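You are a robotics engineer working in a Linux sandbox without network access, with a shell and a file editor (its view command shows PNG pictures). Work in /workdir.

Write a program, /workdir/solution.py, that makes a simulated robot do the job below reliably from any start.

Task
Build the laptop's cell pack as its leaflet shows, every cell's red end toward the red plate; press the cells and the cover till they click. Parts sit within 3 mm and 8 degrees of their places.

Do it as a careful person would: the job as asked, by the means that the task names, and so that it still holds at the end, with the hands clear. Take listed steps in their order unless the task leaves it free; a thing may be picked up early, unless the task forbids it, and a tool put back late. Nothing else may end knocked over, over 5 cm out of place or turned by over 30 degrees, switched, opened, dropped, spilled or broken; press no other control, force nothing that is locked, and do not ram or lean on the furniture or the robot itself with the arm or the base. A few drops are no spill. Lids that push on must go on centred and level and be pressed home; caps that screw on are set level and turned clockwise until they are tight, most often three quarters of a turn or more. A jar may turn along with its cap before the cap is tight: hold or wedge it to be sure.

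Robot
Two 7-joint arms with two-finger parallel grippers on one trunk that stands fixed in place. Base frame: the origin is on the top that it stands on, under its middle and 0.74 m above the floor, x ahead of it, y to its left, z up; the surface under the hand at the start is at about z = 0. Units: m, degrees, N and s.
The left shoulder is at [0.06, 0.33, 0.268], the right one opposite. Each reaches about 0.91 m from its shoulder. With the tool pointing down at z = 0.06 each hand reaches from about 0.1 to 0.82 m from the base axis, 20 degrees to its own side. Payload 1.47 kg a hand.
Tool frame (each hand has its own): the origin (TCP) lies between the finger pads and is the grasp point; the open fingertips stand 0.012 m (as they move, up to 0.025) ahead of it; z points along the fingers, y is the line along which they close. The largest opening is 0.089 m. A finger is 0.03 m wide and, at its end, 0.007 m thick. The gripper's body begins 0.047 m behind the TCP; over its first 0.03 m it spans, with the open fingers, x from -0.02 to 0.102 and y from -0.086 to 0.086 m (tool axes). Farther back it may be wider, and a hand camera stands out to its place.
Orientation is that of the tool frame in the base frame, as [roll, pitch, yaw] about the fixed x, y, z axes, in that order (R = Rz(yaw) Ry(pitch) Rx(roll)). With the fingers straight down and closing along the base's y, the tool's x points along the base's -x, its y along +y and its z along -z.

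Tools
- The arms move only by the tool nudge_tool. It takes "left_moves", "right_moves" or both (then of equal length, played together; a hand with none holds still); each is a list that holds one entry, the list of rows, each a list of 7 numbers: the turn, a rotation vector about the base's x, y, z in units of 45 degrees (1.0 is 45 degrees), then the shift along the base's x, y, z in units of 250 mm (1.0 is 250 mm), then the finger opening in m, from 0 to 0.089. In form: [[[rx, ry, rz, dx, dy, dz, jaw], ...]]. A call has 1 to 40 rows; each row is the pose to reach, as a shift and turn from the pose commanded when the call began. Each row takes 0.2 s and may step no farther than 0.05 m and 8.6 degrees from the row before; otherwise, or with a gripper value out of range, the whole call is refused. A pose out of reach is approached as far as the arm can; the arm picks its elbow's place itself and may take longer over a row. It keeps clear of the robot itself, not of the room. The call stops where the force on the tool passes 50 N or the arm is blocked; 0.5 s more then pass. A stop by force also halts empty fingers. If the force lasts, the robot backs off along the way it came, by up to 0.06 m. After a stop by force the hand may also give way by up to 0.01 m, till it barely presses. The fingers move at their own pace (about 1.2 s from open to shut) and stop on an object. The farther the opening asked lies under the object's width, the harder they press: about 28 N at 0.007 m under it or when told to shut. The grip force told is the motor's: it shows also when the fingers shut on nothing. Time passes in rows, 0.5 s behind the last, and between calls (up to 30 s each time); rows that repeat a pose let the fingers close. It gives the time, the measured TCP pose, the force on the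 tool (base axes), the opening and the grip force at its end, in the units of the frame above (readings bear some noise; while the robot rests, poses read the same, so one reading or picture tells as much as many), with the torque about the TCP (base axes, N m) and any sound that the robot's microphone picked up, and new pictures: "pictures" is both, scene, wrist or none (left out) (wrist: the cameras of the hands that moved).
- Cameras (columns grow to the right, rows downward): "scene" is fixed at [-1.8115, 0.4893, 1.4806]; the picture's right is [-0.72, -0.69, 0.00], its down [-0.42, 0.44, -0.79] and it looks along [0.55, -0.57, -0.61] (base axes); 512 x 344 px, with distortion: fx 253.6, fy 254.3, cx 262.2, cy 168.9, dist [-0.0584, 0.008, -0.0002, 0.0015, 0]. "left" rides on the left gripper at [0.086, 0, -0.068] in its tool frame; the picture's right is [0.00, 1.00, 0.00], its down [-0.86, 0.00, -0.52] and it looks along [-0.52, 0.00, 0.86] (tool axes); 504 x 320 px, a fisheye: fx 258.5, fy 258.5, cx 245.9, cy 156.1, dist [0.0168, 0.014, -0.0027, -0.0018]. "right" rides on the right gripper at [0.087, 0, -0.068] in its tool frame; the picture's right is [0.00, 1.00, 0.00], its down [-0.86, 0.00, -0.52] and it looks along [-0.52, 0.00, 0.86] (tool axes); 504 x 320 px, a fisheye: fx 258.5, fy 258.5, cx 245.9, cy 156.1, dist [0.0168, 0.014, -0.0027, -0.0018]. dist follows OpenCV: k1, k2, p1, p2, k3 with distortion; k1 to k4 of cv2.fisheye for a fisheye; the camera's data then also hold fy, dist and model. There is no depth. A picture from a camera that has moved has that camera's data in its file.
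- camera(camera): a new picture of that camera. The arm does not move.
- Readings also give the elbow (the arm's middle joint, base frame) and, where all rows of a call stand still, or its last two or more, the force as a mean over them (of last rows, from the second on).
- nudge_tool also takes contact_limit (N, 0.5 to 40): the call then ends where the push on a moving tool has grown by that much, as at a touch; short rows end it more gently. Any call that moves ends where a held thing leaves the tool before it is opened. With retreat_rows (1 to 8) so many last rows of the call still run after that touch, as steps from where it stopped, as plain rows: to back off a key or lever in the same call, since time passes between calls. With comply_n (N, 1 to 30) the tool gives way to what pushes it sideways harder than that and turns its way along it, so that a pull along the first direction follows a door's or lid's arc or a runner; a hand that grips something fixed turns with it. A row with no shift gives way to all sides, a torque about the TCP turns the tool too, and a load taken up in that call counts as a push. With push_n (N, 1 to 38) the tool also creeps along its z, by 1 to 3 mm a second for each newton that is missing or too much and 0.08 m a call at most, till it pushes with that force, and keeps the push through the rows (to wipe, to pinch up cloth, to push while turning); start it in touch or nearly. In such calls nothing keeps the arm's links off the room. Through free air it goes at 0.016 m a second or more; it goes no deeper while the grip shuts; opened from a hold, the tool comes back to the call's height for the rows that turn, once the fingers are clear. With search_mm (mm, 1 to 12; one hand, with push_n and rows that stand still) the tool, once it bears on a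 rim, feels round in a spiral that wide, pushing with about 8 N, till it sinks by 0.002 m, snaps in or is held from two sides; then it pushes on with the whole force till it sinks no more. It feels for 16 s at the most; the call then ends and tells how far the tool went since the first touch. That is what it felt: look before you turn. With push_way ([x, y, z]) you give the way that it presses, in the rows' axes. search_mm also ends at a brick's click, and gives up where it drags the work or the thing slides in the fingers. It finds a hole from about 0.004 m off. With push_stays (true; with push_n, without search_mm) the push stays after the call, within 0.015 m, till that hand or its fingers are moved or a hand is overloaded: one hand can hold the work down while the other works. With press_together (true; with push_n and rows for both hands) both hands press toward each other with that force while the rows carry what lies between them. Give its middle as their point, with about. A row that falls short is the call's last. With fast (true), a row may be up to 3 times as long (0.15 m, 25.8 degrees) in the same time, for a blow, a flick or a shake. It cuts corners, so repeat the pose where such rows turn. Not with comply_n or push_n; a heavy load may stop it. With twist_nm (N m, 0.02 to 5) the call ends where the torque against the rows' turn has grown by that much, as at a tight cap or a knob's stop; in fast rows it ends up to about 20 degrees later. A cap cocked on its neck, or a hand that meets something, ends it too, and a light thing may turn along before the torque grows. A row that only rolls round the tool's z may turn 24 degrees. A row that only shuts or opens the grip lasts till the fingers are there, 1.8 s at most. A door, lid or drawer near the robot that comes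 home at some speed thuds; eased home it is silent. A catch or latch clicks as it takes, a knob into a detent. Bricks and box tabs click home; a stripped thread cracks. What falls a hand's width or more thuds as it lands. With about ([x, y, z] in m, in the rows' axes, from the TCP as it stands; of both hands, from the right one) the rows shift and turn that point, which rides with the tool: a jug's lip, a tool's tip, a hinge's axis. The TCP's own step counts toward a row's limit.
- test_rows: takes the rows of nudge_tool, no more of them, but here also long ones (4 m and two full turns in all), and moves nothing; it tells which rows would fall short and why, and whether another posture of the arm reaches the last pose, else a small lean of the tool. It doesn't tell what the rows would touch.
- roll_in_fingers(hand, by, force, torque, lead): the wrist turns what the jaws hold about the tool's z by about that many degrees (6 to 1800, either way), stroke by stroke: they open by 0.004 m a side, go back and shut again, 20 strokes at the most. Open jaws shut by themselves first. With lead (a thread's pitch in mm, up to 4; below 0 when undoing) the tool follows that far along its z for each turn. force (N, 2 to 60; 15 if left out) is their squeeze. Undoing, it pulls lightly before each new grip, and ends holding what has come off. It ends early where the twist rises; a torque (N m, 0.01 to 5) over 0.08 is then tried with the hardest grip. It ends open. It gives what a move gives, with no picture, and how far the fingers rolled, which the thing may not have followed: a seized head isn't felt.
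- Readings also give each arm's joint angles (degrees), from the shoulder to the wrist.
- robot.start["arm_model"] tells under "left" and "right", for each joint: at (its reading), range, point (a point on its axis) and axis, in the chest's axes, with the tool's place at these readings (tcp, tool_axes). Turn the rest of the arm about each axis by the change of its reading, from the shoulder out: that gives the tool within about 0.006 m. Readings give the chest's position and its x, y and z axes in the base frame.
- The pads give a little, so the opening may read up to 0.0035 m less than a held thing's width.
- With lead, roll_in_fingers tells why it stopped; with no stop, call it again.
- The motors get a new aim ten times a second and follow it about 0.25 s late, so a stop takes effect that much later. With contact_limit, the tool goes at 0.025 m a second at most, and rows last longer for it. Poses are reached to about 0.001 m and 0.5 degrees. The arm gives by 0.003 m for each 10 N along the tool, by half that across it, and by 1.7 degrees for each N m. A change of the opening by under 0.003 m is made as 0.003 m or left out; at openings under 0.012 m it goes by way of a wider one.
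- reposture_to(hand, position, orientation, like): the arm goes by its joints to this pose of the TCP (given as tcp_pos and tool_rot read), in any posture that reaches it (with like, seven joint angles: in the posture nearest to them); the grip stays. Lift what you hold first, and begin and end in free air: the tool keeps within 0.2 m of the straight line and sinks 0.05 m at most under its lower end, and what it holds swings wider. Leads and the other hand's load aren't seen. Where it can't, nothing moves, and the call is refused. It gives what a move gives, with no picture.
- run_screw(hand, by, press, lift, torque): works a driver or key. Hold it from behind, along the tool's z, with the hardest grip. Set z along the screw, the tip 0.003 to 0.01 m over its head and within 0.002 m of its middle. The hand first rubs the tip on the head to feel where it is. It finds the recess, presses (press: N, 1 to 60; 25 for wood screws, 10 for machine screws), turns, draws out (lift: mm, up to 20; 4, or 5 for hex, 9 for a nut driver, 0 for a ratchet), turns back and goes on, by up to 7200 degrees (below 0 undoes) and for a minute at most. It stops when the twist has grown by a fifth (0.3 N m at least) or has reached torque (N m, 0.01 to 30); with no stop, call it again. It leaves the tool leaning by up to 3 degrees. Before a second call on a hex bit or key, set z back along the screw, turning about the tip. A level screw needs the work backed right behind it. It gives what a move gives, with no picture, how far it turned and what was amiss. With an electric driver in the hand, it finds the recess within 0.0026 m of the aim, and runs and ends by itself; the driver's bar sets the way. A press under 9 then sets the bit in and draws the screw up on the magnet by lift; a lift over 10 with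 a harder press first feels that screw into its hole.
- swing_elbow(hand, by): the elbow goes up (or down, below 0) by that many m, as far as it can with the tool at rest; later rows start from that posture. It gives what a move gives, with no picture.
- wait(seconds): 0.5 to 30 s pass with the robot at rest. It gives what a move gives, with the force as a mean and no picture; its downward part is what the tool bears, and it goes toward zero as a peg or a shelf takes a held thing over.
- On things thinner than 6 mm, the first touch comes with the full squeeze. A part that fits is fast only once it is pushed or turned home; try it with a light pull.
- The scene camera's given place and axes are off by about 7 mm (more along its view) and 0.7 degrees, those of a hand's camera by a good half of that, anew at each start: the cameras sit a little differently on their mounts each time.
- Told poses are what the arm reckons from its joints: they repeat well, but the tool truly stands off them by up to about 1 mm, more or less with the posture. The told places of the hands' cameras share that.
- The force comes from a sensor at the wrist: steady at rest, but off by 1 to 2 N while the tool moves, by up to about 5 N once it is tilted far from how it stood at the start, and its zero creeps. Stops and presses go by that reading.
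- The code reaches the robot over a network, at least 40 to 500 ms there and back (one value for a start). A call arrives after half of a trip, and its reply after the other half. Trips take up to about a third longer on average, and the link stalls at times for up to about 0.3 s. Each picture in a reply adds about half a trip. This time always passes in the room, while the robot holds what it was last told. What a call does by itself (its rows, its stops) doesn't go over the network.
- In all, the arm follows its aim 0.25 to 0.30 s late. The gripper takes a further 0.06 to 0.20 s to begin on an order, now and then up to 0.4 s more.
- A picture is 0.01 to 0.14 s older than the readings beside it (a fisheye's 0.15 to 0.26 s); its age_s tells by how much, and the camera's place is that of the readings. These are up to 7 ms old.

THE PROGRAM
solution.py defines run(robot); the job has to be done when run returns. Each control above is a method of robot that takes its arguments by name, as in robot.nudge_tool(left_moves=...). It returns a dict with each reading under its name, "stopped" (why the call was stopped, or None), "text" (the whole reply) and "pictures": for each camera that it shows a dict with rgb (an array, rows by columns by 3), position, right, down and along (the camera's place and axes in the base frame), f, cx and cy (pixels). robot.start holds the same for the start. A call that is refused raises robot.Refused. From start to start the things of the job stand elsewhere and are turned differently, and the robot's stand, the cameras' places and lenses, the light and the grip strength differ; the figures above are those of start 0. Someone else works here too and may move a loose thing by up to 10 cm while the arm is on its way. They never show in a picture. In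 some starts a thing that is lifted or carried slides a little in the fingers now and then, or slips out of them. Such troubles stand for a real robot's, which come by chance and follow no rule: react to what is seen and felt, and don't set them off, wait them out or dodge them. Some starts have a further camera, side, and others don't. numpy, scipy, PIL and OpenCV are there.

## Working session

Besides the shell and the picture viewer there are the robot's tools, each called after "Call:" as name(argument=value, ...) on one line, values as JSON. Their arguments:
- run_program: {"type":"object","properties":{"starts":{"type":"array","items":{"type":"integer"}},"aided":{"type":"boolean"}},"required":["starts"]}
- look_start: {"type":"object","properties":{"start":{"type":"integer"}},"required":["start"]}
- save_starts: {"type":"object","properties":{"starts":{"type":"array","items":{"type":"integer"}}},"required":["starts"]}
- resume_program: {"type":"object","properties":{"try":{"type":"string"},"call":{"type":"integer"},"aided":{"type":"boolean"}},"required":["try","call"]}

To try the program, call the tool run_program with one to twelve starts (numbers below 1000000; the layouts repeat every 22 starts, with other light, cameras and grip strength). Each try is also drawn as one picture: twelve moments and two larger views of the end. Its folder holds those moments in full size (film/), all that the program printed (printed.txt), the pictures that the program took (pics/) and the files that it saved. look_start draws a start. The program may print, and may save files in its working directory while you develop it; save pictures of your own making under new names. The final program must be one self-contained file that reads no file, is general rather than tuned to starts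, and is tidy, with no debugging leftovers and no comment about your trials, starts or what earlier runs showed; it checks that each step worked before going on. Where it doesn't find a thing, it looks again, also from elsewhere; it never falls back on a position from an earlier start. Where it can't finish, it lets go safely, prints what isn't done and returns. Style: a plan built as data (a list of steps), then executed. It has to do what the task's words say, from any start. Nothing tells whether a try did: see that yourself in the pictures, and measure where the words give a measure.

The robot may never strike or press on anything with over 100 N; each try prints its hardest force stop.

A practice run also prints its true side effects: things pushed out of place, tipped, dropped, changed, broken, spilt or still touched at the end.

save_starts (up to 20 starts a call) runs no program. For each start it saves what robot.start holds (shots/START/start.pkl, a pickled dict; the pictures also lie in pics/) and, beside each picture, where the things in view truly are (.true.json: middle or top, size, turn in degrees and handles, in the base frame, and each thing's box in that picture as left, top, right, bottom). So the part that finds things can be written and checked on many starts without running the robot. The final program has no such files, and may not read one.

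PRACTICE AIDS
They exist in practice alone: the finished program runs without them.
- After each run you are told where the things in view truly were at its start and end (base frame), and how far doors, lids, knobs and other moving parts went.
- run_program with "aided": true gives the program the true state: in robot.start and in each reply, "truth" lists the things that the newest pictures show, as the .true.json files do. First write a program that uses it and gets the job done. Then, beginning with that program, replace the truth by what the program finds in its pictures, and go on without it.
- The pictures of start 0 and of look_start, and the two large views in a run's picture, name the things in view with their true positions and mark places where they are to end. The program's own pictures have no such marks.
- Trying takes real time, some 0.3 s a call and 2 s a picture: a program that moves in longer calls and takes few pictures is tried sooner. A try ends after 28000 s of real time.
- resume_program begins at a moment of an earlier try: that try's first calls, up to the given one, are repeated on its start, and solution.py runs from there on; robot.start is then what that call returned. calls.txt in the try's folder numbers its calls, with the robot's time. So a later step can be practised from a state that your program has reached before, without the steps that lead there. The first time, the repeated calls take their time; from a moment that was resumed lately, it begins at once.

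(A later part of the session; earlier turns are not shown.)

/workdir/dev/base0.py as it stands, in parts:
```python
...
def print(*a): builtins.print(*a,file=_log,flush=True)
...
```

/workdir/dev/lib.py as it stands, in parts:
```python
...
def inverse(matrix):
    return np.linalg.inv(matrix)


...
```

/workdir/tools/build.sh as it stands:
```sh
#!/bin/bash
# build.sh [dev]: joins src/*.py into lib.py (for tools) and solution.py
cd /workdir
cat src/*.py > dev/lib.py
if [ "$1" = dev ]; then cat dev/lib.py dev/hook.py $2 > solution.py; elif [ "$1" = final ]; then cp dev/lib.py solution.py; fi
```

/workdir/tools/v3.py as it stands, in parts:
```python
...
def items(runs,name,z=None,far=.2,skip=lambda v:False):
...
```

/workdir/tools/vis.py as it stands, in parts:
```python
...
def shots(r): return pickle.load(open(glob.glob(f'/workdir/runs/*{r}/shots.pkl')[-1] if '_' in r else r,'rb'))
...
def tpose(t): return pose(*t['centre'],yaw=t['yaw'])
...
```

```bash
cd /workdir; cat tools/inside.py; grep -E '== STEP|cpu' runs/069_start82/log.txt | tr '\n' ';'; echo; cd tools; python3 - <<'E'
from vis import *
for r in ('069_start76','069_start82','069_start77'):
    S=shots(r); print(r,[(s['tag'][:6],t['tilt']) for i,s in enumerate(S) for t in s['truth'] if 'black con' in t['name'] and (i==len(S)-1 or S[i+1]['tag']!=s['tag'] or s['tag']=='cover')])
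E
```

```text
# inside.py BATCH: last true pose of everything in the shell's frame
import sys; sys.path.insert(0,'/workdir/tools')
from vis import *
for d in sorted(glob.glob(f'/workdir/runs/{sys.argv[1]}_*')):
    S=shots(d.split('/')[-1]); shell=None; last={}
    for s in S:
        for t in s['truth']:
            if 'lower battery' in t['name']: shell=tpose(t)
        for t in s['truth']:
            if shell is not None and any(k in t['name'] for k in ('contact plate','guard','lithium')) and 'centre' in t:
                p=(inverse(shell)@tpose(t))[:3,3]*1e3; p[2]+=6
                if abs(p[0])<115 and abs(p[1])<30 and p[2]<14.5:
                    n=t['name'].split(); n=n[0] if n[1]=='contact' else n[2]
                    last[n,int(round(p[0]/34.5)),int(p[1]>-2) if n=='cell' else 0]=(p[2],(t['yaw']-heading(shell)+180)%360-180,t['tilt'])
    bad=[(k,np.round(v)) for k,v in last.items() if v[0]>12.6 or (3<v[2]<177 and k[0]!="cell") or (k[0] in('cell','board') and abs(v[1])>3)]
    print(d[-7:],len(last),' '.join(f'{k[0][0]}{k[1]}' for k in sorted(last)),bad)
== STEP red plate cpu 91;== STEP black plate cpu 93;== STEP first white plate cpu 96;== STEP second white plate cpu 98;== STEP guard board cpu 100;== STEP cell 1 cpu 102;== STEP cell 2 cpu 106;== STEP cell 3 cpu 112;== STEP cell 4 cpu 124;== STEP cell 5 cpu 130;== STEP cell 6 cpu 134;== STEP cover cpu 687;cpu 689;
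069_start76 [('', 0), ('cal', 0), ('red pl', 0), ('black ', 0), ('first ', 0), ('second', 0), ('guard ', 0), ('cell 1', 0), ('cell 2', 0), ('cell 3', 0), ('cell 4', 0), ('cell 5', 0), ('cell 6', 7), ('cover', 7), ('cover', 7), ('cover', 7), ('cover', 7), ('cover', 7), ('cover', 7)]
069_start82 [('', 0), ('cal', 0), ('red pl', 0), ('black ', 0), ('first ', 0), ('second', 0), ('guard ', 0), ('cell 1', 0), ('cell 2', 0), ('cell 3', 0), ('cell 4', 0), ('cell 5', 0), ('cell 6', 7), ('cover', 7), ('cover', 7), ('cover', 7), ('cover', 7), ('cover', 7), ('cover', 7)]
069_start77 [('', 0), ('black ', 0), ('first ', 0), ('second', 0), ('guard ', 0), ('cell 1', 0), ('cell 2', 0), ('cell 3', 0), ('cell 4', 0), ('cell 5', 0), ('cell 6', 0), ('cover', 0), ('cover', 0), ('cover', 0), ('cover', 0), ('cover', 0), ('cover', 0), ('cover', 0)]
```

```bash
cd /workdir; awk '/== STEP cell 6/{p=1} /== STEP cover/{p=0} p' runs/069_start82/log.txt | cut -c1-170; cd tools; python3 - <<'E'
from vis import *
import collections
C=collections.Counter(); big=[]
for d in sorted(glob.glob('/workdir/runs/0[3-6]*')):
    try: S=shots(d.split('/')[-1])
    except Exception: continue
    last={}
    for s in S:
        if s['tag']!='cover': continue
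        sh=[t for t in s['truth'] if 'lower battery' in t['name']]
        for t in s['truth']:
            if sh and ('contact plate' in t['name'] or 'guard' in t['name']):
                x=(inverse(tpose(sh[0]))@tpose(t))[0,3]*1e3
                last[t['name'].split()[0],int(round(x/34.5))]=min(t['tilt'],180-t['tilt'])
    for k,v in last.items():
        C[k[0],v]+=1
        if v>=6: big.append((d[-12:],k,v))
print(sorted(C.items())); print(big)
E
```

```text
== STEP cell 6 cpu 134
 take cell (159.3 -222.9 13.9|140.9) right grasp (19.4 -10.0 25.9|180.0) lean 20 18 open 27 cost 11.2 2.4 ['3.4']
  #304 t632 rep l J[  56  -28  -16  140  -12   65 -152] off 1 -> [343.9 126.9 249.8] g0.0 F[0.7 1.2 0.6]  
  #305 t634 rep l J[  43  -44  -38  125  -25   92 -149] off 1 -> [368.8 413.4 340.1] g0.0 F[1.3 1.1 0.4]  
  #306 t635 rep r J[ 71 -32  -1 166 -12  72 120] off 3 -> [ 150.6 -202.4  109.4] g0.0 F[-2.1  0.8 -0.8]  
  #307 t637 nud r d[0. 0. 0.] r0.0 n1 -> [ 151.  -202.7  110.3] g26.9 F[-1.9  1.  -0.9]  
  #308 t638 nud r d[0. 0. 0.] r0.0 n1 PIC74 -> [ 150.9 -202.7  110.3] g26.9 F[-2.   1.1 -0.9]  
   track cell True (158.2 -221.4 13.9|140.3) p0.0 ERR[0.3 -0.6 -0.1|0.3] tilt110 1.00 0.99 0.99 0.99 0.99 0.99
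  #309 t639 nud r d[ -0.94   1.59 -38.  ] r0.5 n4 PIC75 -> [ 149.9 -201.6   71.8] g26.9 F[-2.2  1.1 -0.6]  
   track cell True (158.3 -221.7 13.9|140.4) p0.0 ERR[0.0 -0.4 -0.1|0.4] tilt110 1.00 0.94 0.93 0.93 0.91 0.93
  #310 t640 nud r d[  0.05  -0.33 -12.  ] r0.1 n1 -> [ 149.3 -201.8   60.1] g26.9 F[-2.1  1.  -0.7]  
  #311 t642 nud r d[  0.   0. -20.] r0.0 n7 lim4 -> [ 149.8 -201.7   39.7] g26.9 F[-2.2  1.1 -0.8]  
  #312 t644 nud r d[0. 0. 0.] r0.0 n1 -> [ 149.8 -201.8   39.5] g18.5 F[-1.9  1.5 -0.7]  
  #313 t645 nud r d[ 0.12 -0.2  14.75] r0.1 n3 -> [ 149.6 -201.6   54.9] g18.5 F[-2.3  0.8 -1.4]  
  #314 t646 nud r d[-0.12  0.2  55.25] r0.1 n2 -> [ 149.6 -202.   110. ] g18.5 F[-2.7  0.6 -1.1]  
 insert
#315 reposture_to REFUSED it found no way there; nothing moved [ 35. -37.  35. 158.  30.  68.   5.]
  #316 t648 rep r J[ 52 -35  18 162  10  70  62] off 1 -> [ 125.7 -147.1  129.4] g18.5 F[-0.7  0.4 -0.6]  
  #317 t650 rep r J[ 36 -37  35 158  29  68   6] off 1 -> [111.8 -84.4 141.4] g18.5 F[-0.1 -0.1 -0.5]  
  #318 t653 rep r J[   2  -39   70  150   69   60 -108] off 4 -> [118.2  41.9 119.6] g18.5 F[ 1.  -1.3  0.8]  
  #319 t654 nud r d[0. 0. 0.] r0.0 n1 PIC76 -> [118.4  41.8 119.5] g18.5 F[ 1.3 -1.2  0.9]  
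   hold cell  [0.0 -0.0 0.0|p-0.0 y0.0] 0.21 0.21 0.16 0.07 0.10 0.05
   track shell True (161.5 14.0 0.0|-47.6) p-0.0 ERR[-0.4 1.0 0.0|0.4] tilt0 0.77
  #320 t656 nud r d[ -0.1   0.  -35. ] r0.1 n4 PIC77 -> [118.9  41.3  84.6] g18.5 F[ 1.1 -1.3  0.9]  
   hold cell  [0.0 0.0 0.0|p-0.0 y0.0] 0.20 0.21 0.15 0.07 0.08 0.08
   track shell True (161.6 13.9 0.0|-47.6) p-0.0 ERR[-0.3 1.0 0.0|0.4] tilt0 0.72
   book cell ERR[0.5 1.9 -0.5|-4.8] tilt127
  #321 t658 nud r d[  0.08  -0.07 -25.49] r0.0 n4 -> [118.4  41.5  59.2] g18.5 F[ 1.2 -1.2  0.8]  
  #322 t660 nud r d[ 0.    0.   -9.51] r0.0 n7 lim2 -> [118.9  41.7  50. ] g18.5 F[ 1.1 -1.1  0.8]  
  #323 t661 nud r d[0. 0. 0.] r0.0 n1 -> [118.9  41.7  50. ] g22.4 F[ 1.1 -1.3  1.1]  
  #324 t662 nud r d[ 0.  0. 15.] r0.0 n3 -> [118.8  41.4  65.2] g22.4 F[ 1.  -1.3  0.9]  
 press_home
  #325 t663 nud r d[ 0.   0.  34.8] r0.0 n2 -> [119.   41.5  99.8] g22.4 F[ 0.9 -1.1  0.6]  
  #326 t665 rep r J[ 20 -10  60 135  40  48 -79] off 1 -> [ 65.6 116.8 170.9] g22.4 F[ 0.5 -0.7  0.7]  
  #327 t666 rep r J[ 36   9  42 128   7  62 -58] off 0 -> [106.9  57.  115.8] g22.4 F[-0.5  0.6 -0.2]  
   over right (-69.0 -11.3 46.2|-180.0) lean 20
  #328 t668 nud r d[  0.   0. -40.] r0.0 n4 PIC78 -> [106.4  57.1  76.2] g22.4 F[-0.7  0.4  0.1]  
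   track shell True (161.2 13.7 0.0|-47.5) p-0.0 ERR[-0.4 0.6 0.0|0.5] tilt0 0.82
  #329 t669 nud r d[-0.41 -0.18 -5.  ] r0.0 n1 -> [105.9  57.5  71.5] g22.4 F[-0.5  0.3 -0.1]  
  #330 t670 nud r d[0. 0. 0.] r0.0 n1 -> [106.4  57.7  71.3] g0.0 F[-0.5  0.3 -0.3]  
  #331 t674 nud r d[  0.   0. -29.] r0.0 n15 lim3 -> [106.2  57.   44.5] g0.0 F[-0.7  0.2  0.1]  STOP stopped in row 15 (right hand): the force on the tool changed by as 
  #332 t676 nud r d[-0.03 -0.02 -1.8 ] r0.0 n3 -> [106.2  57.1  44.4] g0.0 F[-1.1 -1.7  5.7]  
  #333 t677 nud r d[-0.09 -0.3  -1.8 ] r0.0 n3 -> [106.2  57.1  44.4] g0.0 F[-1.6 -2.9  8.6]  
  #334 t678 nud r d[-0.16 -0.48 -1.8 ] r0.0 n3 -> [105.7  57.5  44.3] g0.0 F[-2.6 -2.4 13.4] snap 
  #335 t679 nud r d[-0.21  1.3  15.2 ] r0.0 n4 -> [105.6  57.6  54.4] g0.0 F[-0.4  0.5 -0.2]  
  #336 t680 nud r d[ 0.   0.  45.6] r0.0 n2 -> [105.5  57.3 100.3] g0.0 F[-0.8  0.3 -1.1]  
[(('black', 0), 80), (('black', 7), 4), (('green', 0), 84), (('red', 0), 83), (('red', 7), 1), (('white', 0), 170)]
[('059_start104', ('black', -3), 7), ('/060_start12', ('red', 3), 7), ('/060_start73', ('black', -3), 7), ('/069_start76', ('black', -3), 7), ('/069_start82', ('black', -3), 7)]
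```

```bash
cd /workdir; for r in runs/*_start104 runs/*_start60 runs/0[45]*_start16; do echo $r; grep -E -A1 '== STEP (cell 6|cover)' $r/log.txt 2>/dev/null | cut -c1-150 | grep -v '^--'; done; for r in runs/069*; do grep -E '== STEP|^cpu' $r/log.txt | awk '{c=$NF; if (c-p>m && NR>1) {m=c-p}; p=c} END{print m}'; done | tr '\n' ' '; nproc; uptime
```

```text
runs/056_start104
runs/057_start104
== STEP cell 6 cpu 106
 take cell (157.7 -224.1 13.9|140.2) left grasp (-0.0 -10.0 15.5|-90.0) lean -0 0 open 83 cost 1.8 2.9 []
== STEP cell 6 cpu 129
 take cell (275.8 60.2 9.3|-48.1) left grasp (17.5 0.0 20.7|180.0) lean 20 0 open 36 cost 5.5 1.2 ['3.0']
== STEP cover cpu 139
 take cover (369.0 4.1 10.0|-88.2) right grasp (0.0 0.0 18.0|-0.0) lean -0 0 open 76 cost 0.0 0.3 ['1.3']
runs/059_start104
== STEP cell 6 cpu 103
 take cell (322.2 87.4 9.2|-98.8) left grasp (19.4 -10.0 25.9|-0.0) lean -20 -18 open 27 cost 12.3 2.2 ['3.2']
== STEP cover cpu 245
 take cover (368.8 4.6 10.0|-88.9) right grasp (0.0 0.0 18.0|180.0) lean -0 0 open 76 cost 0.0 0.4 ['1.7']
runs/052_start60
== STEP cell 6 cpu 57
 take cell (154.7 -224.3 9.2|141.0) left grasp (10.0 -8.2 22.5|180.0) lean -0 20 open 27 cost 5.0 1.7 ['3.5']
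== STEP cover cpu 60
 take cover (366.6 7.8 10.0|-88.2) right grasp (0.0 0.0 18.0|-0.0) lean -0 0 open 76 cost 0.0 0.6 ['0.7']
runs/055_start60
== STEP cell 6 cpu 61
 take cell (158.5 -219.9 13.9|140.5) left grasp (-0.0 -10.0 15.5|-90.0) lean -0 0 open 83 cost 1.8 2.1 []
== STEP cell 6 cpu 235
 take cell (423.2 -231.1 9.0|-48.1) right grasp (17.5 0.0 20.7|180.0) lean 20 0 open 36 cost 5.5 0.8 ['3.7']
== STEP cover cpu 244
 take cover (367.6 5.9 10.0|-87.8) right grasp (0.0 0.0 18.0|180.0) lean -0 0 open 76 cost 0.0 0.3 ['1.5']
runs/045_start16
== STEP cell 6 cpu 50
 take cell (154.0 -226.0 9.2|139.4) left grasp (10.0 -8.2 22.5|180.0) lean -0 20 open 27 cost 5.0 1.7 ['3.5']
== STEP cell 6 cpu 52
 take cell (152.7 -219.6 9.4|141.6) left grasp (10.0 -8.2 22.5|-0.0) lean -0 -20 open 27 cost 5.0 2.4 ['3.4']
== STEP cover cpu 55
 take cover (369.4 4.2 10.0|-88.9) left grasp (0.0 0.0 18.0|-0.0) lean -0 0 open 76 cost 0.0 0.7 ['0.5']
6 24 7 11 17 24 553 11 2
 08:16:02 up 38 min,  0 users,  load average: 0.33, 0.55, 1.36
```

```bash
cd /workdir; tools/build.sh final; python3 tools/unused.py; wc -l solution.py; awk 'length>120' solution.py | head; grep -n -i -E 'truth|debug|trial|todo|pickle|open\(|start [0-9]|batch' solution.py | head; python3 -m pyflakes solution.py 2>&1 | head; md5sum solution.py; sed -n 1,30p solution.py
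```

```text
unused globally: ['_', 'run']
undefined: set()
long: [] blank3: 0
2538 solution.py
484:        def misses(trial):
485:            place = guess @ small_move(trial[:6])
486:            return np.concatenate([each.misses(place)[each.clear] for each in edges]) + trial[6]
507:        def misses(trial):
508:            moved, place = mount @ small_move(trial[:6]), anchor @ small_move(trial[6:12])
509:            return [each.misses(place, each.view.tool @ moved)[each.clear] + trial[12] for each in edges]
511:        values = solve(lambda trial: np.concatenate(misses(trial)), values, slack, scale)
834:        trials = states[:, None] + steps * (random.random(steps.shape) < 0.6) * (np.arange(count) > 0)[:, None]
835:        states = trials[np.arange(len(states)), scores(trials.reshape(-1, 6)).reshape(-1, count).argmax(1)]
python3.13: No module named pyflakes
8ad2433485f387b67bc7614beed2f730  solution.py
"""Builds the laptop's cell pack: contact plates, guard board, six cells, cover.

PLAN lists the steps in the leaflet's order. The hands' cameras are calibrated on the table's things, and each thing
is found by its colours and then measured by fitting its outline. A step takes its part with whichever arm suits,
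looks again at part and shell from close by, lowers the part by touch, feels that it lies in its seat and, for the
cells and the cover, presses till the click is heard. What has been moved or has slipped is looked for and taken anew.

Poses are 4 x 4 matrices in the base frame; lengths are in m, angles in degrees, joint angles in radians.
"""
from contextlib import suppress
from copy import copy
from dataclasses import dataclass, field, replace
from functools import cached_property, partial
from itertools import product

import cv2
import numpy as np
from scipy.sparse.csgraph import dijkstra
from scipy.spatial import ConvexHull
from scipy.spatial.transform import Rotation

MM = 1e-3


class Trouble(Exception):
    """A step did not go as it should; it may be tried again. The weight is how many of its tries that uses up."""

    def __init__(self, message, weight=1):
        super().__init__(message)
        self.weight = weight
```

Call:
run_program(starts=[110,111,112,113,114,115,116,117,118,119,120])

```text
start 110: the program ran to its end; ended at 805 s after 375 calls; force stops 0; side effects: none; picture: runs/070_start110/film.png
truly, at the start (base frame, m): lower battery shell middle [0.269, 0.011, 0.006], turned -93.0 degrees; black contact plate middle [0.363, 0.212, 0.014], turned -90.0 degrees; white contact plate middle [0.363, 0.292, 0.014], turned -90.0 degrees; white contact plate middle [0.363, 0.172, 0.014], turned -90.0 degrees; red contact plate middle [0.363, 0.252, 0.014], turned -90.0 degrees; green guard board middle [0.327, -0.215, 0.014], turned -58.0 degrees; green lithium cell middle [0.535, 0.34, 0.009], turned -125.0 degrees; green lithium cell middle [0.151, 0.108, 0.009], turned 179.0 degrees; green lithium cell middle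 [0.453, 0.135, 0.009], turned -39.0 degrees; green lithium cell middle [0.091, -0.215, 0.009], turned -35.0 degrees; green lithium cell middle [0.119, -0.253, 0.009], turned 2.0 degrees; green lithium cell middle [0.466, -0.062, 0.009], turned -98.0 degrees; battery cover middle [0.359, 0.026, 0.01], turned -87.0 degrees; pink plate rack middle [0.363, 0.232, 0.006], turned -90.0 degrees; pink cell rest middle [0.258, 0.25, 0.004], turned -90.0 degrees; battery leaflet middle [0.633, 0.037, 0.133], turned -87.0 degrees
truly, at the end (base frame, m): lower battery shell middle [0.272, 0.01, 0.006], turned -93.0 degrees; green guard board middle [0.295, 0.008, 0.012], turned -93.0 degrees; green lithium cell middle [0.255, -0.058, 0.012], turned -93.0 degrees; green lithium cell middle [0.281, 0.009, 0.012], turned -93.0 degrees; green lithium cell middle [0.259, 0.01, 0.012], turned -93.0 degrees; green lithium cell middle [0.263, 0.079, 0.012], turned -93.0 degrees; green lithium cell middle [0.286, 0.078, 0.012], turned -93.0 degrees; battery cover middle [0.272, 0.01, 0.015], turned -93.0 degrees; pink plate rack middle [0.363, 0.232, 0.006], turned -90.0 degrees; pink cell rest middle [0.258, 0.25, 0.004], turned -90.0 degrees; battery leaflet middle [0.633, 0.037, 0.133], turned -87.0 degrees
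cell 1: the cell is not where it was
cell 6: the cell had to be rolled to where the hand has room
The pack is built.

start 111: the program ran to its end; ended at 966 s after 518 calls; force stops 0; side effects: none; picture: runs/070_start111/film.png
truly, at the start (base frame, m): lower battery shell middle [0.275, -0.031, 0.006], turned -97.0 degrees; black contact plate middle [0.36, 0.18, 0.014], turned -97.0 degrees; white contact plate middle [0.37, 0.259, 0.014], turned -97.0 degrees; white contact plate middle [0.355, 0.14, 0.014], turned -97.0 degrees; red contact plate middle [0.365, 0.22, 0.014], turned -97.0 degrees; green guard board middle [0.348, -0.245, 0.014], turned -78.0 degrees; green lithium cell middle [0.515, 0.198, 0.009], turned 109.0 degrees; green lithium cell middle [0.227, 0.359, 0.009], turned 107.0 degrees; green lithium cell middle [0.157, -0.013, 0.009], turned -117.0 degrees; green lithium cell middle [0.437, -0.231, 0.009], turned 29.0 degrees; green lithium cell middle [0.434, -0.135, 0.009], turned -164.0 degrees; green lithium cell middle [0.19, -0.291, 0.012], turned -49.0 degrees; battery cover middle [0.449, 0.079, 0.01], turned -90.0 degrees; pink plate rack middle [0.363, 0.2, 0.006], turned -97.0 degrees; pink board rack middle [0.348, -0.245, 0.006], turned -78.0 degrees; battery leaflet middle [0.63, -0.067, 0.133], turned -87.0 degrees
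truly, at the end (base frame, m): lower battery shell middle [0.276, -0.031, 0.006], turned -97.0 degrees; battery cover middle [0.275, -0.031, 0.015], turned -97.0 degrees; letter y keycap middle [0.326, -0.402, 0.006], turned 80.0 degrees; letter c keycap middle [0.322, -0.456, 0.006], turned -96.0 degrees; pink plate rack middle [0.363, 0.2, 0.006], turned -97.0 degrees; letter m keycap middle [0.274, -0.402, 0.006], turned -105.0 degrees; enter keycap middle [0.369, -0.513, 0.006], turned -84.0 degrees; letter d keycap middle [0.271, -0.456, 0.006], turned -70.0 degrees; pink cell rest middle [0.258, 0.2, 0.004], turned -90.0 degrees; letter r keycap middle [0.222, -0.402, 0.006], turned -78.0 degrees; seven keycap middle [0.22, -0.456, 0.006], turned -170.0 degrees; pink board rack middle [0.348, -0.245, 0.006], turned -78.0 degrees; space bar middle [0.367, -0.626, 0.006], turned -92.0 degrees; key chart middle [0.598, -0.65, 0.133], turned -90.0 degrees; blue desk keyboard middle [0.272, -0.65, 0.013], turned -90.0 degrees
second white plate: the white plate has slipped out
second white plate: the left arm was stopped on its way: stopped (left hand): the held thing left the tool; the commanded pose is now the measured one
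second white plate: the left arm was stopped on its way: stopped (left hand): the held thing left the tool; the commanded pose is now the measured one
cell 4: the cell has moved
The pack is built.

start 112: the program ran to its end; ended at 883 s after 467 calls; force stops 0; side effects: none; picture: runs/070_start112/film.png
truly, at the start (base frame, m): lower battery shell middle [0.213, 0.35, 0.006], turned -98.0 degrees; black contact plate middle [0.358, 0.498, 0.014], turned -87.0 degrees; white contact plate middle [0.354, 0.578, 0.014], turned -87.0 degrees; white contact plate middle [0.36, 0.458, 0.014], turned -87.0 degrees; red contact plate middle [0.356, 0.538, 0.014], turned -87.0 degrees; green guard board middle [0.354, 0.102, 0.014], turned -98.0 degrees; green lithium cell middle [0.17, 0.54, 0.009], turned -18.0 degrees; green lithium cell middle [0.457, 0.525, 0.009], turned -18.0 degrees; green lithium cell middle [0.481, 0.331, 0.009], turned -65.0 degrees; green lithium cell middle [0.337, 0.224, 0.009], turned 17.0 degrees; green lithium cell middle [0.143, 0.151, 0.009], turned -124.0 degrees; green lithium cell middle [0.226, 0.229, 0.009], turned -5.0 degrees; battery cover middle [0.466, 0.07, 0.01], turned -94.0 degrees; pink board rack middle [0.354, 0.102, 0.006], turned -98.0 degrees; battery leaflet middle [0.636, 0.26, 0.133], turned -87.0 degrees; pink plate rack middle [0.357, 0.518, 0.006], turned -87.0 degrees
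truly, at the end (base frame, m): lower battery shell middle [0.248, 0.359, 0.006], turned -88.0 degrees; black contact plate middle [0.244, 0.463, 0.011], turned -88.0 degrees; white contact plate middle [0.245, 0.393, 0.011], turned -88.0 degrees; white contact plate middle [0.247, 0.325, 0.011], turned -88.0 degrees; red contact plate middle [0.25, 0.256, 0.011], turned -87.0 degrees; green guard board middle [0.272, 0.36, 0.012], turned -88.0 degrees; green lithium cell middle [0.238, 0.29, 0.012], turned -88.0 degrees; green lithium cell middle [0.256, 0.429, 0.012], turned -88.0 degrees; green lithium cell middle [0.236, 0.359, 0.012], turned -88.0 degrees; green lithium cell middle [0.258, 0.36, 0.012], turned -89.0 degrees; green lithium cell middle [0.26, 0.291, 0.012], turned -88.0 degrees; green lithium cell middle [0.233, 0.428, 0.012], turned -88.0 degrees; battery cover middle [0.248, 0.359, 0.015], turned -88.0 degrees
shell: the shell is not where it was
cell 1: the right hand was stopped in row 2 (right hand): the held thing left the tool; the commanded pose is now the measured one
The pack is built.

start 113: the program ran to its end; ended at 776 s after 403 calls; force stops 0; side effects: none; picture: runs/070_start113/film.png
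truly, at the start (base frame, m): lower battery shell middle [0.164, 0.032, 0.006], turned -114.0 degrees; black contact plate middle [0.373, 0.241, 0.014], turned -71.0 degrees; white contact plate middle [0.348, 0.317, 0.014], turned -71.0 degrees; white contact plate middle [0.386, 0.203, 0.014], turned -71.0 degrees; red contact plate middle [0.36, 0.279, 0.014], turned -71.0 degrees; green guard board middle [0.427, -0.135, 0.014], turned -90.0 degrees; green lithium cell middle [0.232, 0.372, 0.009], turned -26.0 degrees; green lithium cell middle [0.492, 0.265, 0.009], turned 88.0 degrees; green lithium cell middle [0.436, 0.004, 0.009], turned -153.0 degrees; green lithium cell middle [0.154, -0.186, 0.009], turned 16.0 degrees; green lithium cell middle [0.421, -0.312, 0.009], turned -95.0 degrees; green lithium cell middle [0.35, -0.202, 0.009], turned -20.0 degrees; battery cover middle [0.311, 0.039, 0.01], turned -87.0 degrees; battery leaflet middle [0.612, -0.089, 0.133], turned -94.0 degrees; pink board rack middle [0.427, -0.135, 0.006], turned -90.0 degrees; pink plate rack middle [0.367, 0.26, 0.006], turned -71.0 degrees
truly, at the end (base frame, m): lower battery shell middle [0.162, 0.035, 0.006], turned -115.0 degrees; black contact plate middle [0.204, 0.131, 0.011], turned -115.0 degrees; white contact plate middle [0.146, 0.005, 0.011], turned -114.0 degrees; white contact plate middle [0.175, 0.067, 0.011], turned -115.0 degrees; red contact plate middle [0.117, -0.058, 0.011], turned -115.0 degrees; green guard board middle [0.184, 0.025, 0.012], turned -115.0 degrees; green lithium cell middle [0.18, 0.103, 0.012], turned -115.0 degrees; green lithium cell middle [0.171, 0.031, 0.012], turned -115.0 degrees; green lithium cell middle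 [0.142, -0.031, 0.012], turned -115.0 degrees; green lithium cell middle [0.151, 0.041, 0.012], turned -115.0 degrees; green lithium cell middle [0.122, -0.022, 0.012], turned -115.0 degrees; green lithium cell middle [0.2, 0.094, 0.012], turned -115.0 degrees; battery cover middle [0.162, 0.035, 0.015], turned -115.0 degrees; letter y keycap middle [0.326, -0.352, 0.006], turned 80.0 degrees; pink cell rest middle [0.258, -0.19, 0.004], turned -90.0 degrees; pink board rack middle [0.427, -0.135, 0.006], turned -90.0 degrees
cover: the cover is not between the fingers
cover: the cover is not where it was
The pack is built.

start 114: the program ran to its end; ended at 1059 s after 543 calls; force stops 0; side effects: none; picture: runs/070_start114/film.png
truly, at the start (base frame, m): lower battery shell middle [0.257, 0.334, 0.006], turned -81.0 degrees; black contact plate middle [0.356, 0.545, 0.014], turned -96.0 degrees; white contact plate middle [0.364, 0.624, 0.014], turned -96.0 degrees; white contact plate middle [0.351, 0.505, 0.014], turned -96.0 degrees; red contact plate middle [0.36, 0.584, 0.014], turned -96.0 degrees; green guard board middle [0.401, 0.125, 0.014], turned -117.0 degrees; green lithium cell middle [0.521, 0.517, 0.009], turned -151.0 degrees; green lithium cell middle [0.163, 0.457, 0.009], turned 62.0 degrees; green lithium cell middle [0.444, 0.379, 0.009], turned 71.0 degrees; green lithium cell middle [0.106, 0.013, 0.009], turned 119.0 degrees; green lithium cell middle [0.166, 0.23, 0.009], turned 117.0 degrees; green lithium cell middle [0.156, 0.136, 0.009], turned -167.0 degrees; battery cover middle [0.366, 0.332, 0.01], turned -96.0 degrees; pink board rack middle [0.401, 0.125, 0.006], turned -117.0 degrees;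 letter y keycap middle [0.326, -0.052, 0.006], turned 80.0 degrees; pink plate rack middle [0.358, 0.565, 0.006], turned -96.0 degrees
truly, at the end (base frame, m): lower battery shell middle [0.257, 0.339, 0.006], turned -81.0 degrees; black contact plate middle [0.239, 0.441, 0.011], turned -80.0 degrees; white contact plate middle [0.249, 0.373, 0.011], turned 99.0 degrees; white contact plate middle [0.261, 0.304, 0.011], turned -81.0 degrees; red contact plate middle [0.272, 0.237, 0.011], turned -80.0 degrees; green guard board middle [0.28, 0.343, 0.012], turned -80.0 degrees; green lithium cell middle [0.255, 0.409, 0.012], turned -81.0 degrees; green lithium cell middle [0.244, 0.337, 0.012], turned -81.0 degrees; green lithium cell middle [0.266, 0.341, 0.012], turned -81.0 degrees; green lithium cell middle [0.233, 0.405, 0.012], turned -81.0 degrees; green lithium cell middle [0.256, 0.269, 0.012], turned -80.0 degrees; green lithium cell middle [0.278, 0.273, 0.012], turned -81.0 degrees; battery cover middle [0.257, 0.339, 0.015], turned -81.0 degrees
second white plate: the left arm was stopped on its way: stopped (left hand): the held thing left the tool; the commanded pose is now the measured one
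second white plate: the left arm was stopped on its way: stopped (left hand): the held thing left the tool; the commanded pose is now the measured one
cell 6: the left hand was stopped in row 2 (left hand): the held thing left the tool; the commanded pose is now the measured one
The pack is built.

start 115: the program ran to its end; ended at 949 s after 478 calls; force stops 0; side effects: none; picture: runs/070_start115/film.png
truly, at the start (base frame, m): lower battery shell middle [0.303, -0.094, 0.006], turned -97.0 degrees; black contact plate middle [0.407, 0.144, 0.014], turned -81.0 degrees; white contact plate middle [0.393, 0.223, 0.014], turned -81.0 degrees; white contact plate middle [0.413, 0.104, 0.014], turned -81.0 degrees; red contact plate middle [0.4, 0.183, 0.014], turned -81.0 degrees; green guard board middle [0.362, -0.296, 0.014], turned -95.0 degrees; green lithium cell middle [0.055, 0.165, 0.009], turned 57.0 degrees; green lithium cell middle [0.162, 0.201, 0.009], turned -51.0 degrees; green lithium cell middle [0.362, 0.071, 0.009], turned -116.0 degrees; green lithium cell middle [0.19, -0.022, 0.009], turned -178.0 degrees; green lithium cell middle [0.466, -0.306, 0.009], turned 137.0 degrees; green lithium cell middle [0.21, -0.367, 0.012], turned 157.0 degrees; battery cover middle [0.438, -0.083, 0.01], turned -112.0 degrees; battery leaflet middle [0.626, -0.109, 0.133], turned -89.0 degrees; pink board rack middle [0.362, -0.296, 0.006], turned -95.0 degrees; pink plate rack middle [0.403, 0.164, 0.006], turned -81.0 degrees
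truly, at the end (base frame, m): lower battery shell middle [0.302, -0.097, 0.006], turned -97.0 degrees; battery cover middle [0.302, -0.097, 0.015], turned -97.0 degrees; pink cell rest middle [0.258, 0.15, 0.004], turned -90.0 degrees; pink plate rack middle [0.404, 0.163, 0.006], turned -80.0 degrees
red plate: the left hand was stopped in row 4 (left hand): the held thing left the tool; the commanded pose is now the measured one
cell 1: the cell has moved
cell 1: the cell has moved
cell 1: the right arm was stopped on its way: stopped (right hand): the held thing left the tool; the commanded pose is now the measured one
cell 2: the right hand was stopped in row 2 (right hand): the held thing left the tool; the commanded pose is now the measured one
The pack is built.

start 116: the program ran to its end; ended at 861 s after 459 calls; force stops 0; side effects: none; picture: runs/070_start116/film.png
truly, at the start (base frame, m): lower battery shell middle [0.196, 0.356, 0.006], turned -100.0 degrees; black contact plate middle [0.367, 0.559, 0.014], turned -112.0 degrees; white contact plate middle [0.397, 0.633, 0.014], turned -112.0 degrees; white contact plate middle [0.352, 0.522, 0.014], turned -112.0 degrees; red contact plate middle [0.382, 0.596, 0.014], turned -112.0 degrees; green guard board middle [0.38, 0.072, 0.014], turned -89.0 degrees; green lithium cell middle [0.219, 0.705, 0.009], turned -104.0 degrees; green lithium cell middle [0.446, 0.415, 0.009], turned -168.0 degrees; green lithium cell middle [0.139, 0.526, 0.014], turned -26.0 degrees; green lithium cell middle [0.41, 0.173, 0.009], turned -11.0 degrees; green lithium cell middle [0.169, 0.159, 0.009], turned -116.0 degrees; green lithium cell middle [0.162, 0.003, 0.009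], turned -56.0 degrees; battery cover middle [0.331, 0.33, 0.01], turned -74.0 degrees; pink board rack middle [0.38, 0.072, 0.006], turned -89.0 degrees; letter y keycap middle [0.326, -0.052, 0.006], turned 80.0 degrees; letter c keycap middle [0.322, -0.106, 0.006], turned -96.0 degrees
truly, at the end (base frame, m): lower battery shell middle [0.227, 0.352, 0.006], turned -87.0 degrees; battery cover middle [0.227, 0.352, 0.015], turned -87.0 degrees
The pack is built.

start 117: the program ran to its end; ended at 725 s after 378 calls; force stops 0; side effects: none; picture: runs/070_start117/film.png
truly, at the start (base frame, m): lower battery shell middle [0.292, -0.088, 0.006], turned -62.0 degrees; black contact plate middle [0.353, 0.15, 0.014], turned -87.0 degrees; white contact plate middle [0.348, 0.23, 0.014], turned -87.0 degrees; white contact plate middle [0.355, 0.11, 0.014], turned -87.0 degrees; red contact plate middle [0.35, 0.19, 0.014], turned -87.0 degrees; green guard board middle [0.42, -0.252, 0.014], turned -102.0 degrees; green lithium cell middle [0.149, 0.232, 0.009], turned -88.0 degrees; green lithium cell middle [0.438, 0.219, 0.009], turned 99.0 degrees; green lithium cell middle [0.091, -0.045, 0.009], turned -140.0 degrees; green lithium cell middle [0.163, -0.135, 0.009], turned -64.0 degrees; green lithium cell middle [0.411, -0.378, 0.009], turned -29.0 degrees; green lithium cell middle [0.148, -0.244, 0.009], turned 94.0 degrees; battery cover middle [0.437, -0.041, 0.01], turned 89.0 degrees; battery leaflet middle [0.618, -0.088, 0.133], turned -97.0 degrees; pink board rack middle [0.42, -0.252, 0.006], turned -102.0 degrees; pink plate rack middle [0.351, 0.17, 0.006], turned -87.0 degrees
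truly, at the end (base frame, m): lower battery shell middle [0.292, -0.09, 0.006], turned -62.0 degrees; battery cover middle [0.292, -0.09, 0.015], turned -62.0 degrees; pink plate rack middle [0.351, 0.17, 0.006], turned -87.0 degrees; pink cell rest middle [0.258, 0.15, 0.004], turned -90.0 degrees
second white plate: the left hand was stopped in row 3 (left hand): the held thing left the tool; the commanded pose is now the measured one
The pack is built.

start 118: the program ran to its end; ended at 765 s after 416 calls; force stops 0; side effects: none; picture: runs/070_start118/film.png
truly, at the start (base frame, m): lower battery shell middle [0.269, 0.316, 0.006], turned -86.0 degrees; black contact plate middle [0.386, 0.515, 0.014], turned -97.0 degrees; white contact plate middle [0.396, 0.594, 0.014], turned -97.0 degrees; white contact plate middle [0.381, 0.475, 0.014], turned -97.0 degrees; red contact plate middle [0.391, 0.555, 0.014], turned -97.0 degrees; green guard board middle [0.351, 0.112, 0.014], turned -92.0 degrees; green lithium cell middle [0.179, 0.714, 0.009], turned 97.0 degrees; green lithium cell middle [0.402, 0.725, 0.009], turned 75.0 degrees; green lithium cell middle [0.187, 0.379, 0.009], turned 92.0 degrees; green lithium cell middle [0.537, 0.182, 0.009], turned 6.0 degrees; green lithium cell middle [0.439, 0.226, 0.009], turned 136.0 degrees; green lithium cell middle [0.09, 0.032, 0.009], turned 123.0 degrees; battery cover middle [0.355, 0.33, 0.01], turned -88.0 degrees; pink board rack middle [0.351, 0.112, 0.006], turned -92.0 degrees; letter y keycap middle [0.326, -0.052, 0.006], turned 80.0 degrees; letter c keycap middle [0.322, -0.106, 0.006], turned -96.0 degrees
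truly, at the end (base frame, m): lower battery shell middle [0.268, 0.318, 0.006], turned -86.0 degrees; battery cover middle [0.268, 0.318, 0.015], turned -86.0 degrees; pink cell rest middle [0.258, 0.55, 0.004], turned -90.0 degrees; pink plate rack middle [0.389, 0.535, 0.006], turned -97.0 degrees; battery leaflet middle [0.629, 0.446, 0.133], turned -101.0 degrees
The pack is built.

start 119: the program ran to its end; ended at 791 s after 402 calls; force stops 0; side effects: none; picture: runs/070_start119/film.png
truly, at the start (base frame, m): lower battery shell middle [0.254, -0.062, 0.006], turned -93.0 degrees; black contact plate middle [0.38, 0.133, 0.014], turned -91.0 degrees; white contact plate middle [0.381, 0.213, 0.014], turned -91.0 degrees; white contact plate middle [0.379, 0.093, 0.014], turned -91.0 degrees; red contact plate middle [0.38, 0.173, 0.014], turned -91.0 degrees; green guard board middle [0.352, -0.307, 0.014], turned -92.0 degrees; green lithium cell middle [0.306, 0.298, 0.009], turned -33.0 degrees; green lithium cell middle [0.468, 0.298, 0.009], turned -52.0 degrees; green lithium cell middle [0.153, 0.108, 0.009], turned -59.0 degrees; green lithium cell middle [0.109, -0.191, 0.009], turned -115.0 degrees; green lithium cell middle [0.174, -0.209, 0.009], turned -56.0 degrees; green lithium cell middle [0.226, -0.36, 0.014], turned -84.0 degrees; battery cover middle [0.361, -0.071, 0.01], turned -91.0 degrees; pink plate rack middle [0.38, 0.153, 0.006], turned -91.0 degrees; battery leaflet middle [0.61, -0.02, 0.133], turned -71.0 degrees; pink cell rest middle [0.263, 0.162, 0.004], turned -90.0 degrees
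truly, at the end (base frame, m): lower battery shell middle [0.253, -0.063, 0.006], turned -93.0 degrees; black contact plate middle [0.256, 0.041, 0.011], turned -93.0 degrees; white contact plate middle [0.249, -0.097, 0.011], turned -93.0 degrees; green lithium cell middle [0.266, 0.005, 0.012], turned -93.0 degrees; green lithium cell middle [0.259, -0.132, 0.012], turned -93.0 degrees; green lithium cell middle [0.263, -0.063, 0.012], turned -93.0 degrees; green lithium cell middle [0.237, -0.131, 0.012], turned -93.0 degrees; green lithium cell middle [0.24, -0.062, 0.012], turned -93.0 degrees; green lithium cell middle [0.244, 0.007, 0.012], turned -93.0 degrees; battery cover middle [0.253, -0.063, 0.015], turned -93.0 degrees; pink plate rack middle [0.38, 0.153, 0.006], turned -91.0 degrees; pink cell rest middle [0.263, 0.162, 0.004], turned -90.0 degrees
cell 1: the cell has moved
cell 1: the cell has moved
The pack is built.

start 120: the program ran to its end; ended at 704 s after 372 calls; force stops 0; side effects: none; picture: runs/070_start120/film.png
truly, at the start (base frame, m): lower battery shell middle [0.442, -0.153, 0.006], turned 92.0 degrees; black contact plate middle [0.416, 0.045, 0.014], turned -100.0 degrees; white contact plate middle [0.43, 0.124, 0.014], turned -100.0 degrees; white contact plate middle [0.41, 0.005, 0.014], turned -100.0 degrees; red contact plate middle [0.423, 0.084, 0.014], turned -100.0 degrees; green guard board middle [0.348, -0.371, 0.014], turned -86.0 degrees; green lithium cell middle [0.341, 0.227, 0.009], turned -166.0 degrees; green lithium cell middle [0.136, -0.118, 0.009], turned -10.0 degrees; green lithium cell middle [0.232, 0.032, 0.014], turned 16.0 degrees; green lithium cell middle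 [0.262, -0.182, 0.009], turned -70.0 degrees; green lithium cell middle [0.449, -0.338, 0.009], turned 141.0 degrees; green lithium cell middle [0.167, -0.474, 0.013], turned -153.0 degrees; battery cover middle [0.354, -0.183, 0.01], turned -87.0 degrees; pink plate rack middle [0.42, 0.065, 0.006], turned -100.0 degrees; battery leaflet middle [0.633, -0.075, 0.133], turned -92.0 degrees; pink cell rest middle [0.254, 0.059, 0.004], turned -91.0 degrees
truly, at the end (base frame, m): lower battery shell middle [0.442, -0.153, 0.006], turned 92.0 degrees; black contact plate middle [0.448, -0.257, 0.011], turned 92.0 degrees; white contact plate middle [0.445, -0.187, 0.011], turned 92.0 degrees; white contact plate middle [0.443, -0.118, 0.011], turned 92.0 degrees; red contact plate middle [0.44, -0.05, 0.011], turned 92.0 degrees; green guard board middle [0.419, -0.154, 0.012], turned 92.0 degrees; green lithium cell middle [0.435, -0.222, 0.012], turned 92.0 degrees; green lithium cell middle [0.455, -0.153, 0.012], turned 92.0 degrees; green lithium cell middle [0.433, -0.153, 0.012], turned 92.0 degrees; green lithium cell middle [0.453, -0.084, 0.012], turned 92.0 degrees; green lithium cell middle [0.43, -0.084, 0.012], turned 92.0 degrees; green lithium cell middle [0.457, -0.222, 0.012], turned 92.0 degrees; battery cover middle [0.442, -0.153, 0.015], turned 92.0 degrees; pink board rack middle [0.348, -0.371, 0.006], turned -86.0 degrees; letter y keycap middle [0.326, -0.552, 0.006], turned 80.0 degrees; letter m keycap middle [0.274, -0.552, 0.006], turned -105.0 degrees
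The pack is built.
```

```bash
cd /workdir; md5sum solution.py; ls runs | grep 070; ls runs/070_start111 runs/070_start111/film; ls runs/070_start111/pics | tail -30; cat tools/tcp.py
```

```text
8ad2433485f387b67bc7614beed2f730  solution.py
070_start110
070_start111
070_start112
070_start113
070_start114
070_start115
070_start116
070_start117
070_start118
070_start119
070_start120
runs/070_start111:
calls.txt
film
film.png
pics
printed.txt
solution.py

runs/070_start111/film:
00_0s.png
01_27s.png
02_78s.png
03_129s.png
04_185s.png
05_231s.png
06_327s.png
07_404s.png
08_564s.png
09_695s.png
10_902s.png
11_966s.png
488_left.json
488_left.png
501_left.json
501_left.png
502_left.json
502_left.png
510_left.json
510_left.png
511_left.json
511_left.png
515_left.json
515_left.png
519_left.json
519_left.png
524_left.json
524_left.png
538_left.json
538_left.png
539_left.json
539_left.png
546_left.json
546_left.png
548_left.json
548_left.png
550_left.json
550_left.png
551_left.json
551_left.png
556_left.json
556_left.png
import sys; sys.path.insert(0,'/workdir/tools')
from vis import *
import json,os
d='/workdir/runs/'+sys.argv[1]; a,b=int(sys.argv[2]),int(sys.argv[3]); ims=[]
for f in sorted(glob.glob(d+'/pics/*.json')):
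    n=os.path.basename(f)[:-5]
    if a<=int(n.split('_')[0])<=b and 'scene' not in n and 'side' not in n and 'true' not in n:
        j=json.load(open(f)); c=np.eye(4); c[:3,0]=j['right']; c[:3,1]=j['down']; c[:3,2]=j['along']; c[:3,3]=j['position']
        t=c@inverse(CAMERA_MOUNT); s='%s %s lean%.0f'%(n,ps(t),np.degrees(np.arccos(min(1,-t[2,2])))); print(s)
        ims.append(label(cv2.imread(f[:-5]+'.png')[::-1,::-1],s))
if len(ims)<=12: grid(ims,3)
```

```bash
cd /workdir; for s in 110 111 115 116 117 118 119; do echo == $s; cat runs/070_start$s/printed.txt | tail -25; ls runs/070_start$s/pics | grep png | tail -14 | tr '\n' ' '; echo; done
```

```text
== 110
cell 1: the cell is not where it was
cell 6: the cell had to be rolled to where the hand has room
The pack is built.
348_left.png 349_left.png 357_left.png 358_left.png 367_left.png 368_left.png 375_left.png 387_left.png 388_left.png 395_left.png 397_left.png 399_left.png 400_left.png 407_left.png 
== 111
second white plate: the white plate has slipped out
second white plate: the left arm was stopped on its way: stopped (left hand): the held thing left the tool; the commanded pose is now the measured one
second white plate: the left arm was stopped on its way: stopped (left hand): the held thing left the tool; the commanded pose is now the measured one
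cell 4: the cell has moved
The pack is built.
501_left.png 502_left.png 510_left.png 511_left.png 515_left.png 519_left.png 524_left.png 538_left.png 539_left.png 546_left.png 548_left.png 550_left.png 551_left.png 556_left.png 
== 115
red plate: the left hand was stopped in row 4 (left hand): the held thing left the tool; the commanded pose is now the measured one
cell 1: the cell has moved
cell 1: the cell has moved
cell 1: the right arm was stopped on its way: stopped (right hand): the held thing left the tool; the commanded pose is now the measured one
cell 2: the right hand was stopped in row 2 (right hand): the held thing left the tool; the commanded pose is now the measured one
The pack is built.
457_left.png 463_left.png 471_left.png 472_left.png 479_left.png 481_left.png 483_left.png 484_left.png 490_left.png 495_left.png 499_left.png 503_left.png 507_left.png 514_left.png 
== 116
The pack is built.
399_left.png 400_left.png 411_left.png 423_left.png 424_left.png 437_left.png 438_left.png 443_left.png 458_left.png 459_left.png 466_left.png 474_left.png 475_left.png 487_right.png 
== 117
second white plate: the left hand was stopped in row 3 (left hand): the held thing left the tool; the commanded pose is now the measured one
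The pack is built.
350_left.png 356_left.png 364_left.png 365_left.png 373_left.png 374_left.png 379_left.png 392_left.png 393_left.png 400_left.png 402_left.png 404_left.png 405_left.png 410_left.png 
== 118
The pack is built.
369_right.png 386_left.png 387_left.png 403_left.png 404_left.png 415_left.png 416_left.png 421_left.png 433_left.png 434_left.png 441_left.png 443_left.png 444_left.png 450_left.png 
== 119
cell 1: the cell has moved
cell 1: the cell has moved
The pack is built.
370_left.png 375_left.png 386_right.png 387_right.png 394_right.png 395_right.png 400_right.png 416_left.png 417_left.png 424_left.png 426_left.png 428_left.png 430_left.png 435_left.png 
```

```bash
cd /workdir; python3 tools/tcp.py 070_start111 480 560; tail -90 runs/070_start111/calls.txt | cut -c1-170
```

```text
482_left (262.2 -28.2 116.5|-96.9) lean1
483_left (262.4 -28.5 80.8|-96.9) lean0
488_left (262.3 -28.4 75.5|-96.9) lean0
501_left (204.5 -294.8 103.0|-48.5) lean20
502_left (202.2 -292.2 63.8|-47.7) lean20
510_left (269.9 30.8 116.6|-97.1) lean0
511_left (269.5 31.0 80.8|-97.1) lean1
515_left (268.9 32.4 82.5|-97.0) lean7
519_left (269.3 31.7 82.5|-96.7) lean6
524_left (270.5 41.2 75.5|-96.8) lean0
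538_left (507.8 358.0 97.7|-96.9) lean0
539_left (508.0 358.6 59.7|-96.9) lean1
546_left (166.1 -16.5 113.5|-96.9) lean0
548_left (384.7 -42.6 113.5|-96.7) lean0
550_left (275.3 -29.6 103.4|-96.7) lean0
551_left (275.7 -28.6 68.5|-96.7) lean1
556_left (276.0 -29.0 80.4|-96.7) lean0
429 827.7 s nudge_tool
430 829.7 s nudge_tool
431 831.1 s nudge_tool
432 832.5 s nudge_tool
433 833.5 s nudge_tool
434 837.0 s reposture_to
435 837.8 s nudge_tool
436 839.7 s nudge_tool
437 841.5 s nudge_tool
438 843.5 s nudge_tool
439 845.1 s nudge_tool
440 846.3 s nudge_tool
441 847.5 s nudge_tool
442 848.8 s nudge_tool
443 849.9 s nudge_tool
444 853.5 s nudge_tool
445 854.7 s nudge_tool
446 855.9 s nudge_tool
447 857.1 s nudge_tool
448 858.3 s nudge_tool
449 859.3 s nudge_tool
450 862.7 s reposture_to
451 864.0 s reposture_to
452 865.4 s nudge_tool
453 866.2 s nudge_tool
454 867.7 s nudge_tool
455 868.7 s nudge_tool
456 870.7 s nudge_tool
457 871.9 s nudge_tool
458 873.3 s nudge_tool
459 874.5 s nudge_tool
460 875.8 s reposture_to
461 877.1 s reposture_to
462 877.9 s nudge_tool
463 879.8 s nudge_tool
464 881.8 s nudge_tool
465 883.7 s nudge_tool
466 884.9 s nudge_tool
467 885.7 s nudge_tool
468 887.6 s nudge_tool
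469 889.5 s nudge_tool
470 890.7 s nudge_tool
471 891.5 s nudge_tool
472 893.4 s nudge_tool
473 895.4 s nudge_tool
474 896.9 s nudge_tool
475 898.1 s nudge_tool
476 899.3 s nudge_tool
477 900.6 s nudge_tool
478 901.9 s nudge_tool
479 905.5 s nudge_tool
480 906.7 s nudge_tool
481 907.9 s nudge_tool
482 909.2 s nudge_tool
483 910.4 s nudge_tool
484 911.6 s nudge_tool
485 913.0 s nudge_tool
486 914.0 s nudge_tool
487 916.9 s reposture_to
488 919.5 s nudge_tool
489 920.3 s nudge_tool
490 921.8 s nudge_tool
491 922.9 s nudge_tool
492 924.9 s nudge_tool
493 926.3 s nudge_tool
494 927.5 s nudge_tool
495 928.4 s nudge_tool
496 930.9 s reposture_to
497 931.7 s nudge_tool
498 933.9 s reposture_to
499 935.5 s nudge_tool
500 937.9 s reposture_to
501 938.6 s nudge_tool
502 940.1 s nudge_tool
503 941.6 s nudge_tool
504 945.1 s nudge_tool
505 946.1 s nudge_tool
506 947.3 s nudge_tool
507 948.7 s nudge_tool
508 949.6 s nudge_tool
509 951.4 s nudge_tool
510 955.0 s nudge_tool
511 956.1 s nudge_tool
512 957.3 s nudge_tool
513 958.7 s nudge_tool
514 959.9 s nudge_tool
515 961.1 s nudge_tool
516 962.5 s nudge_tool
517 963.6 s nudge_tool
518 965.8 s reposture_to
```

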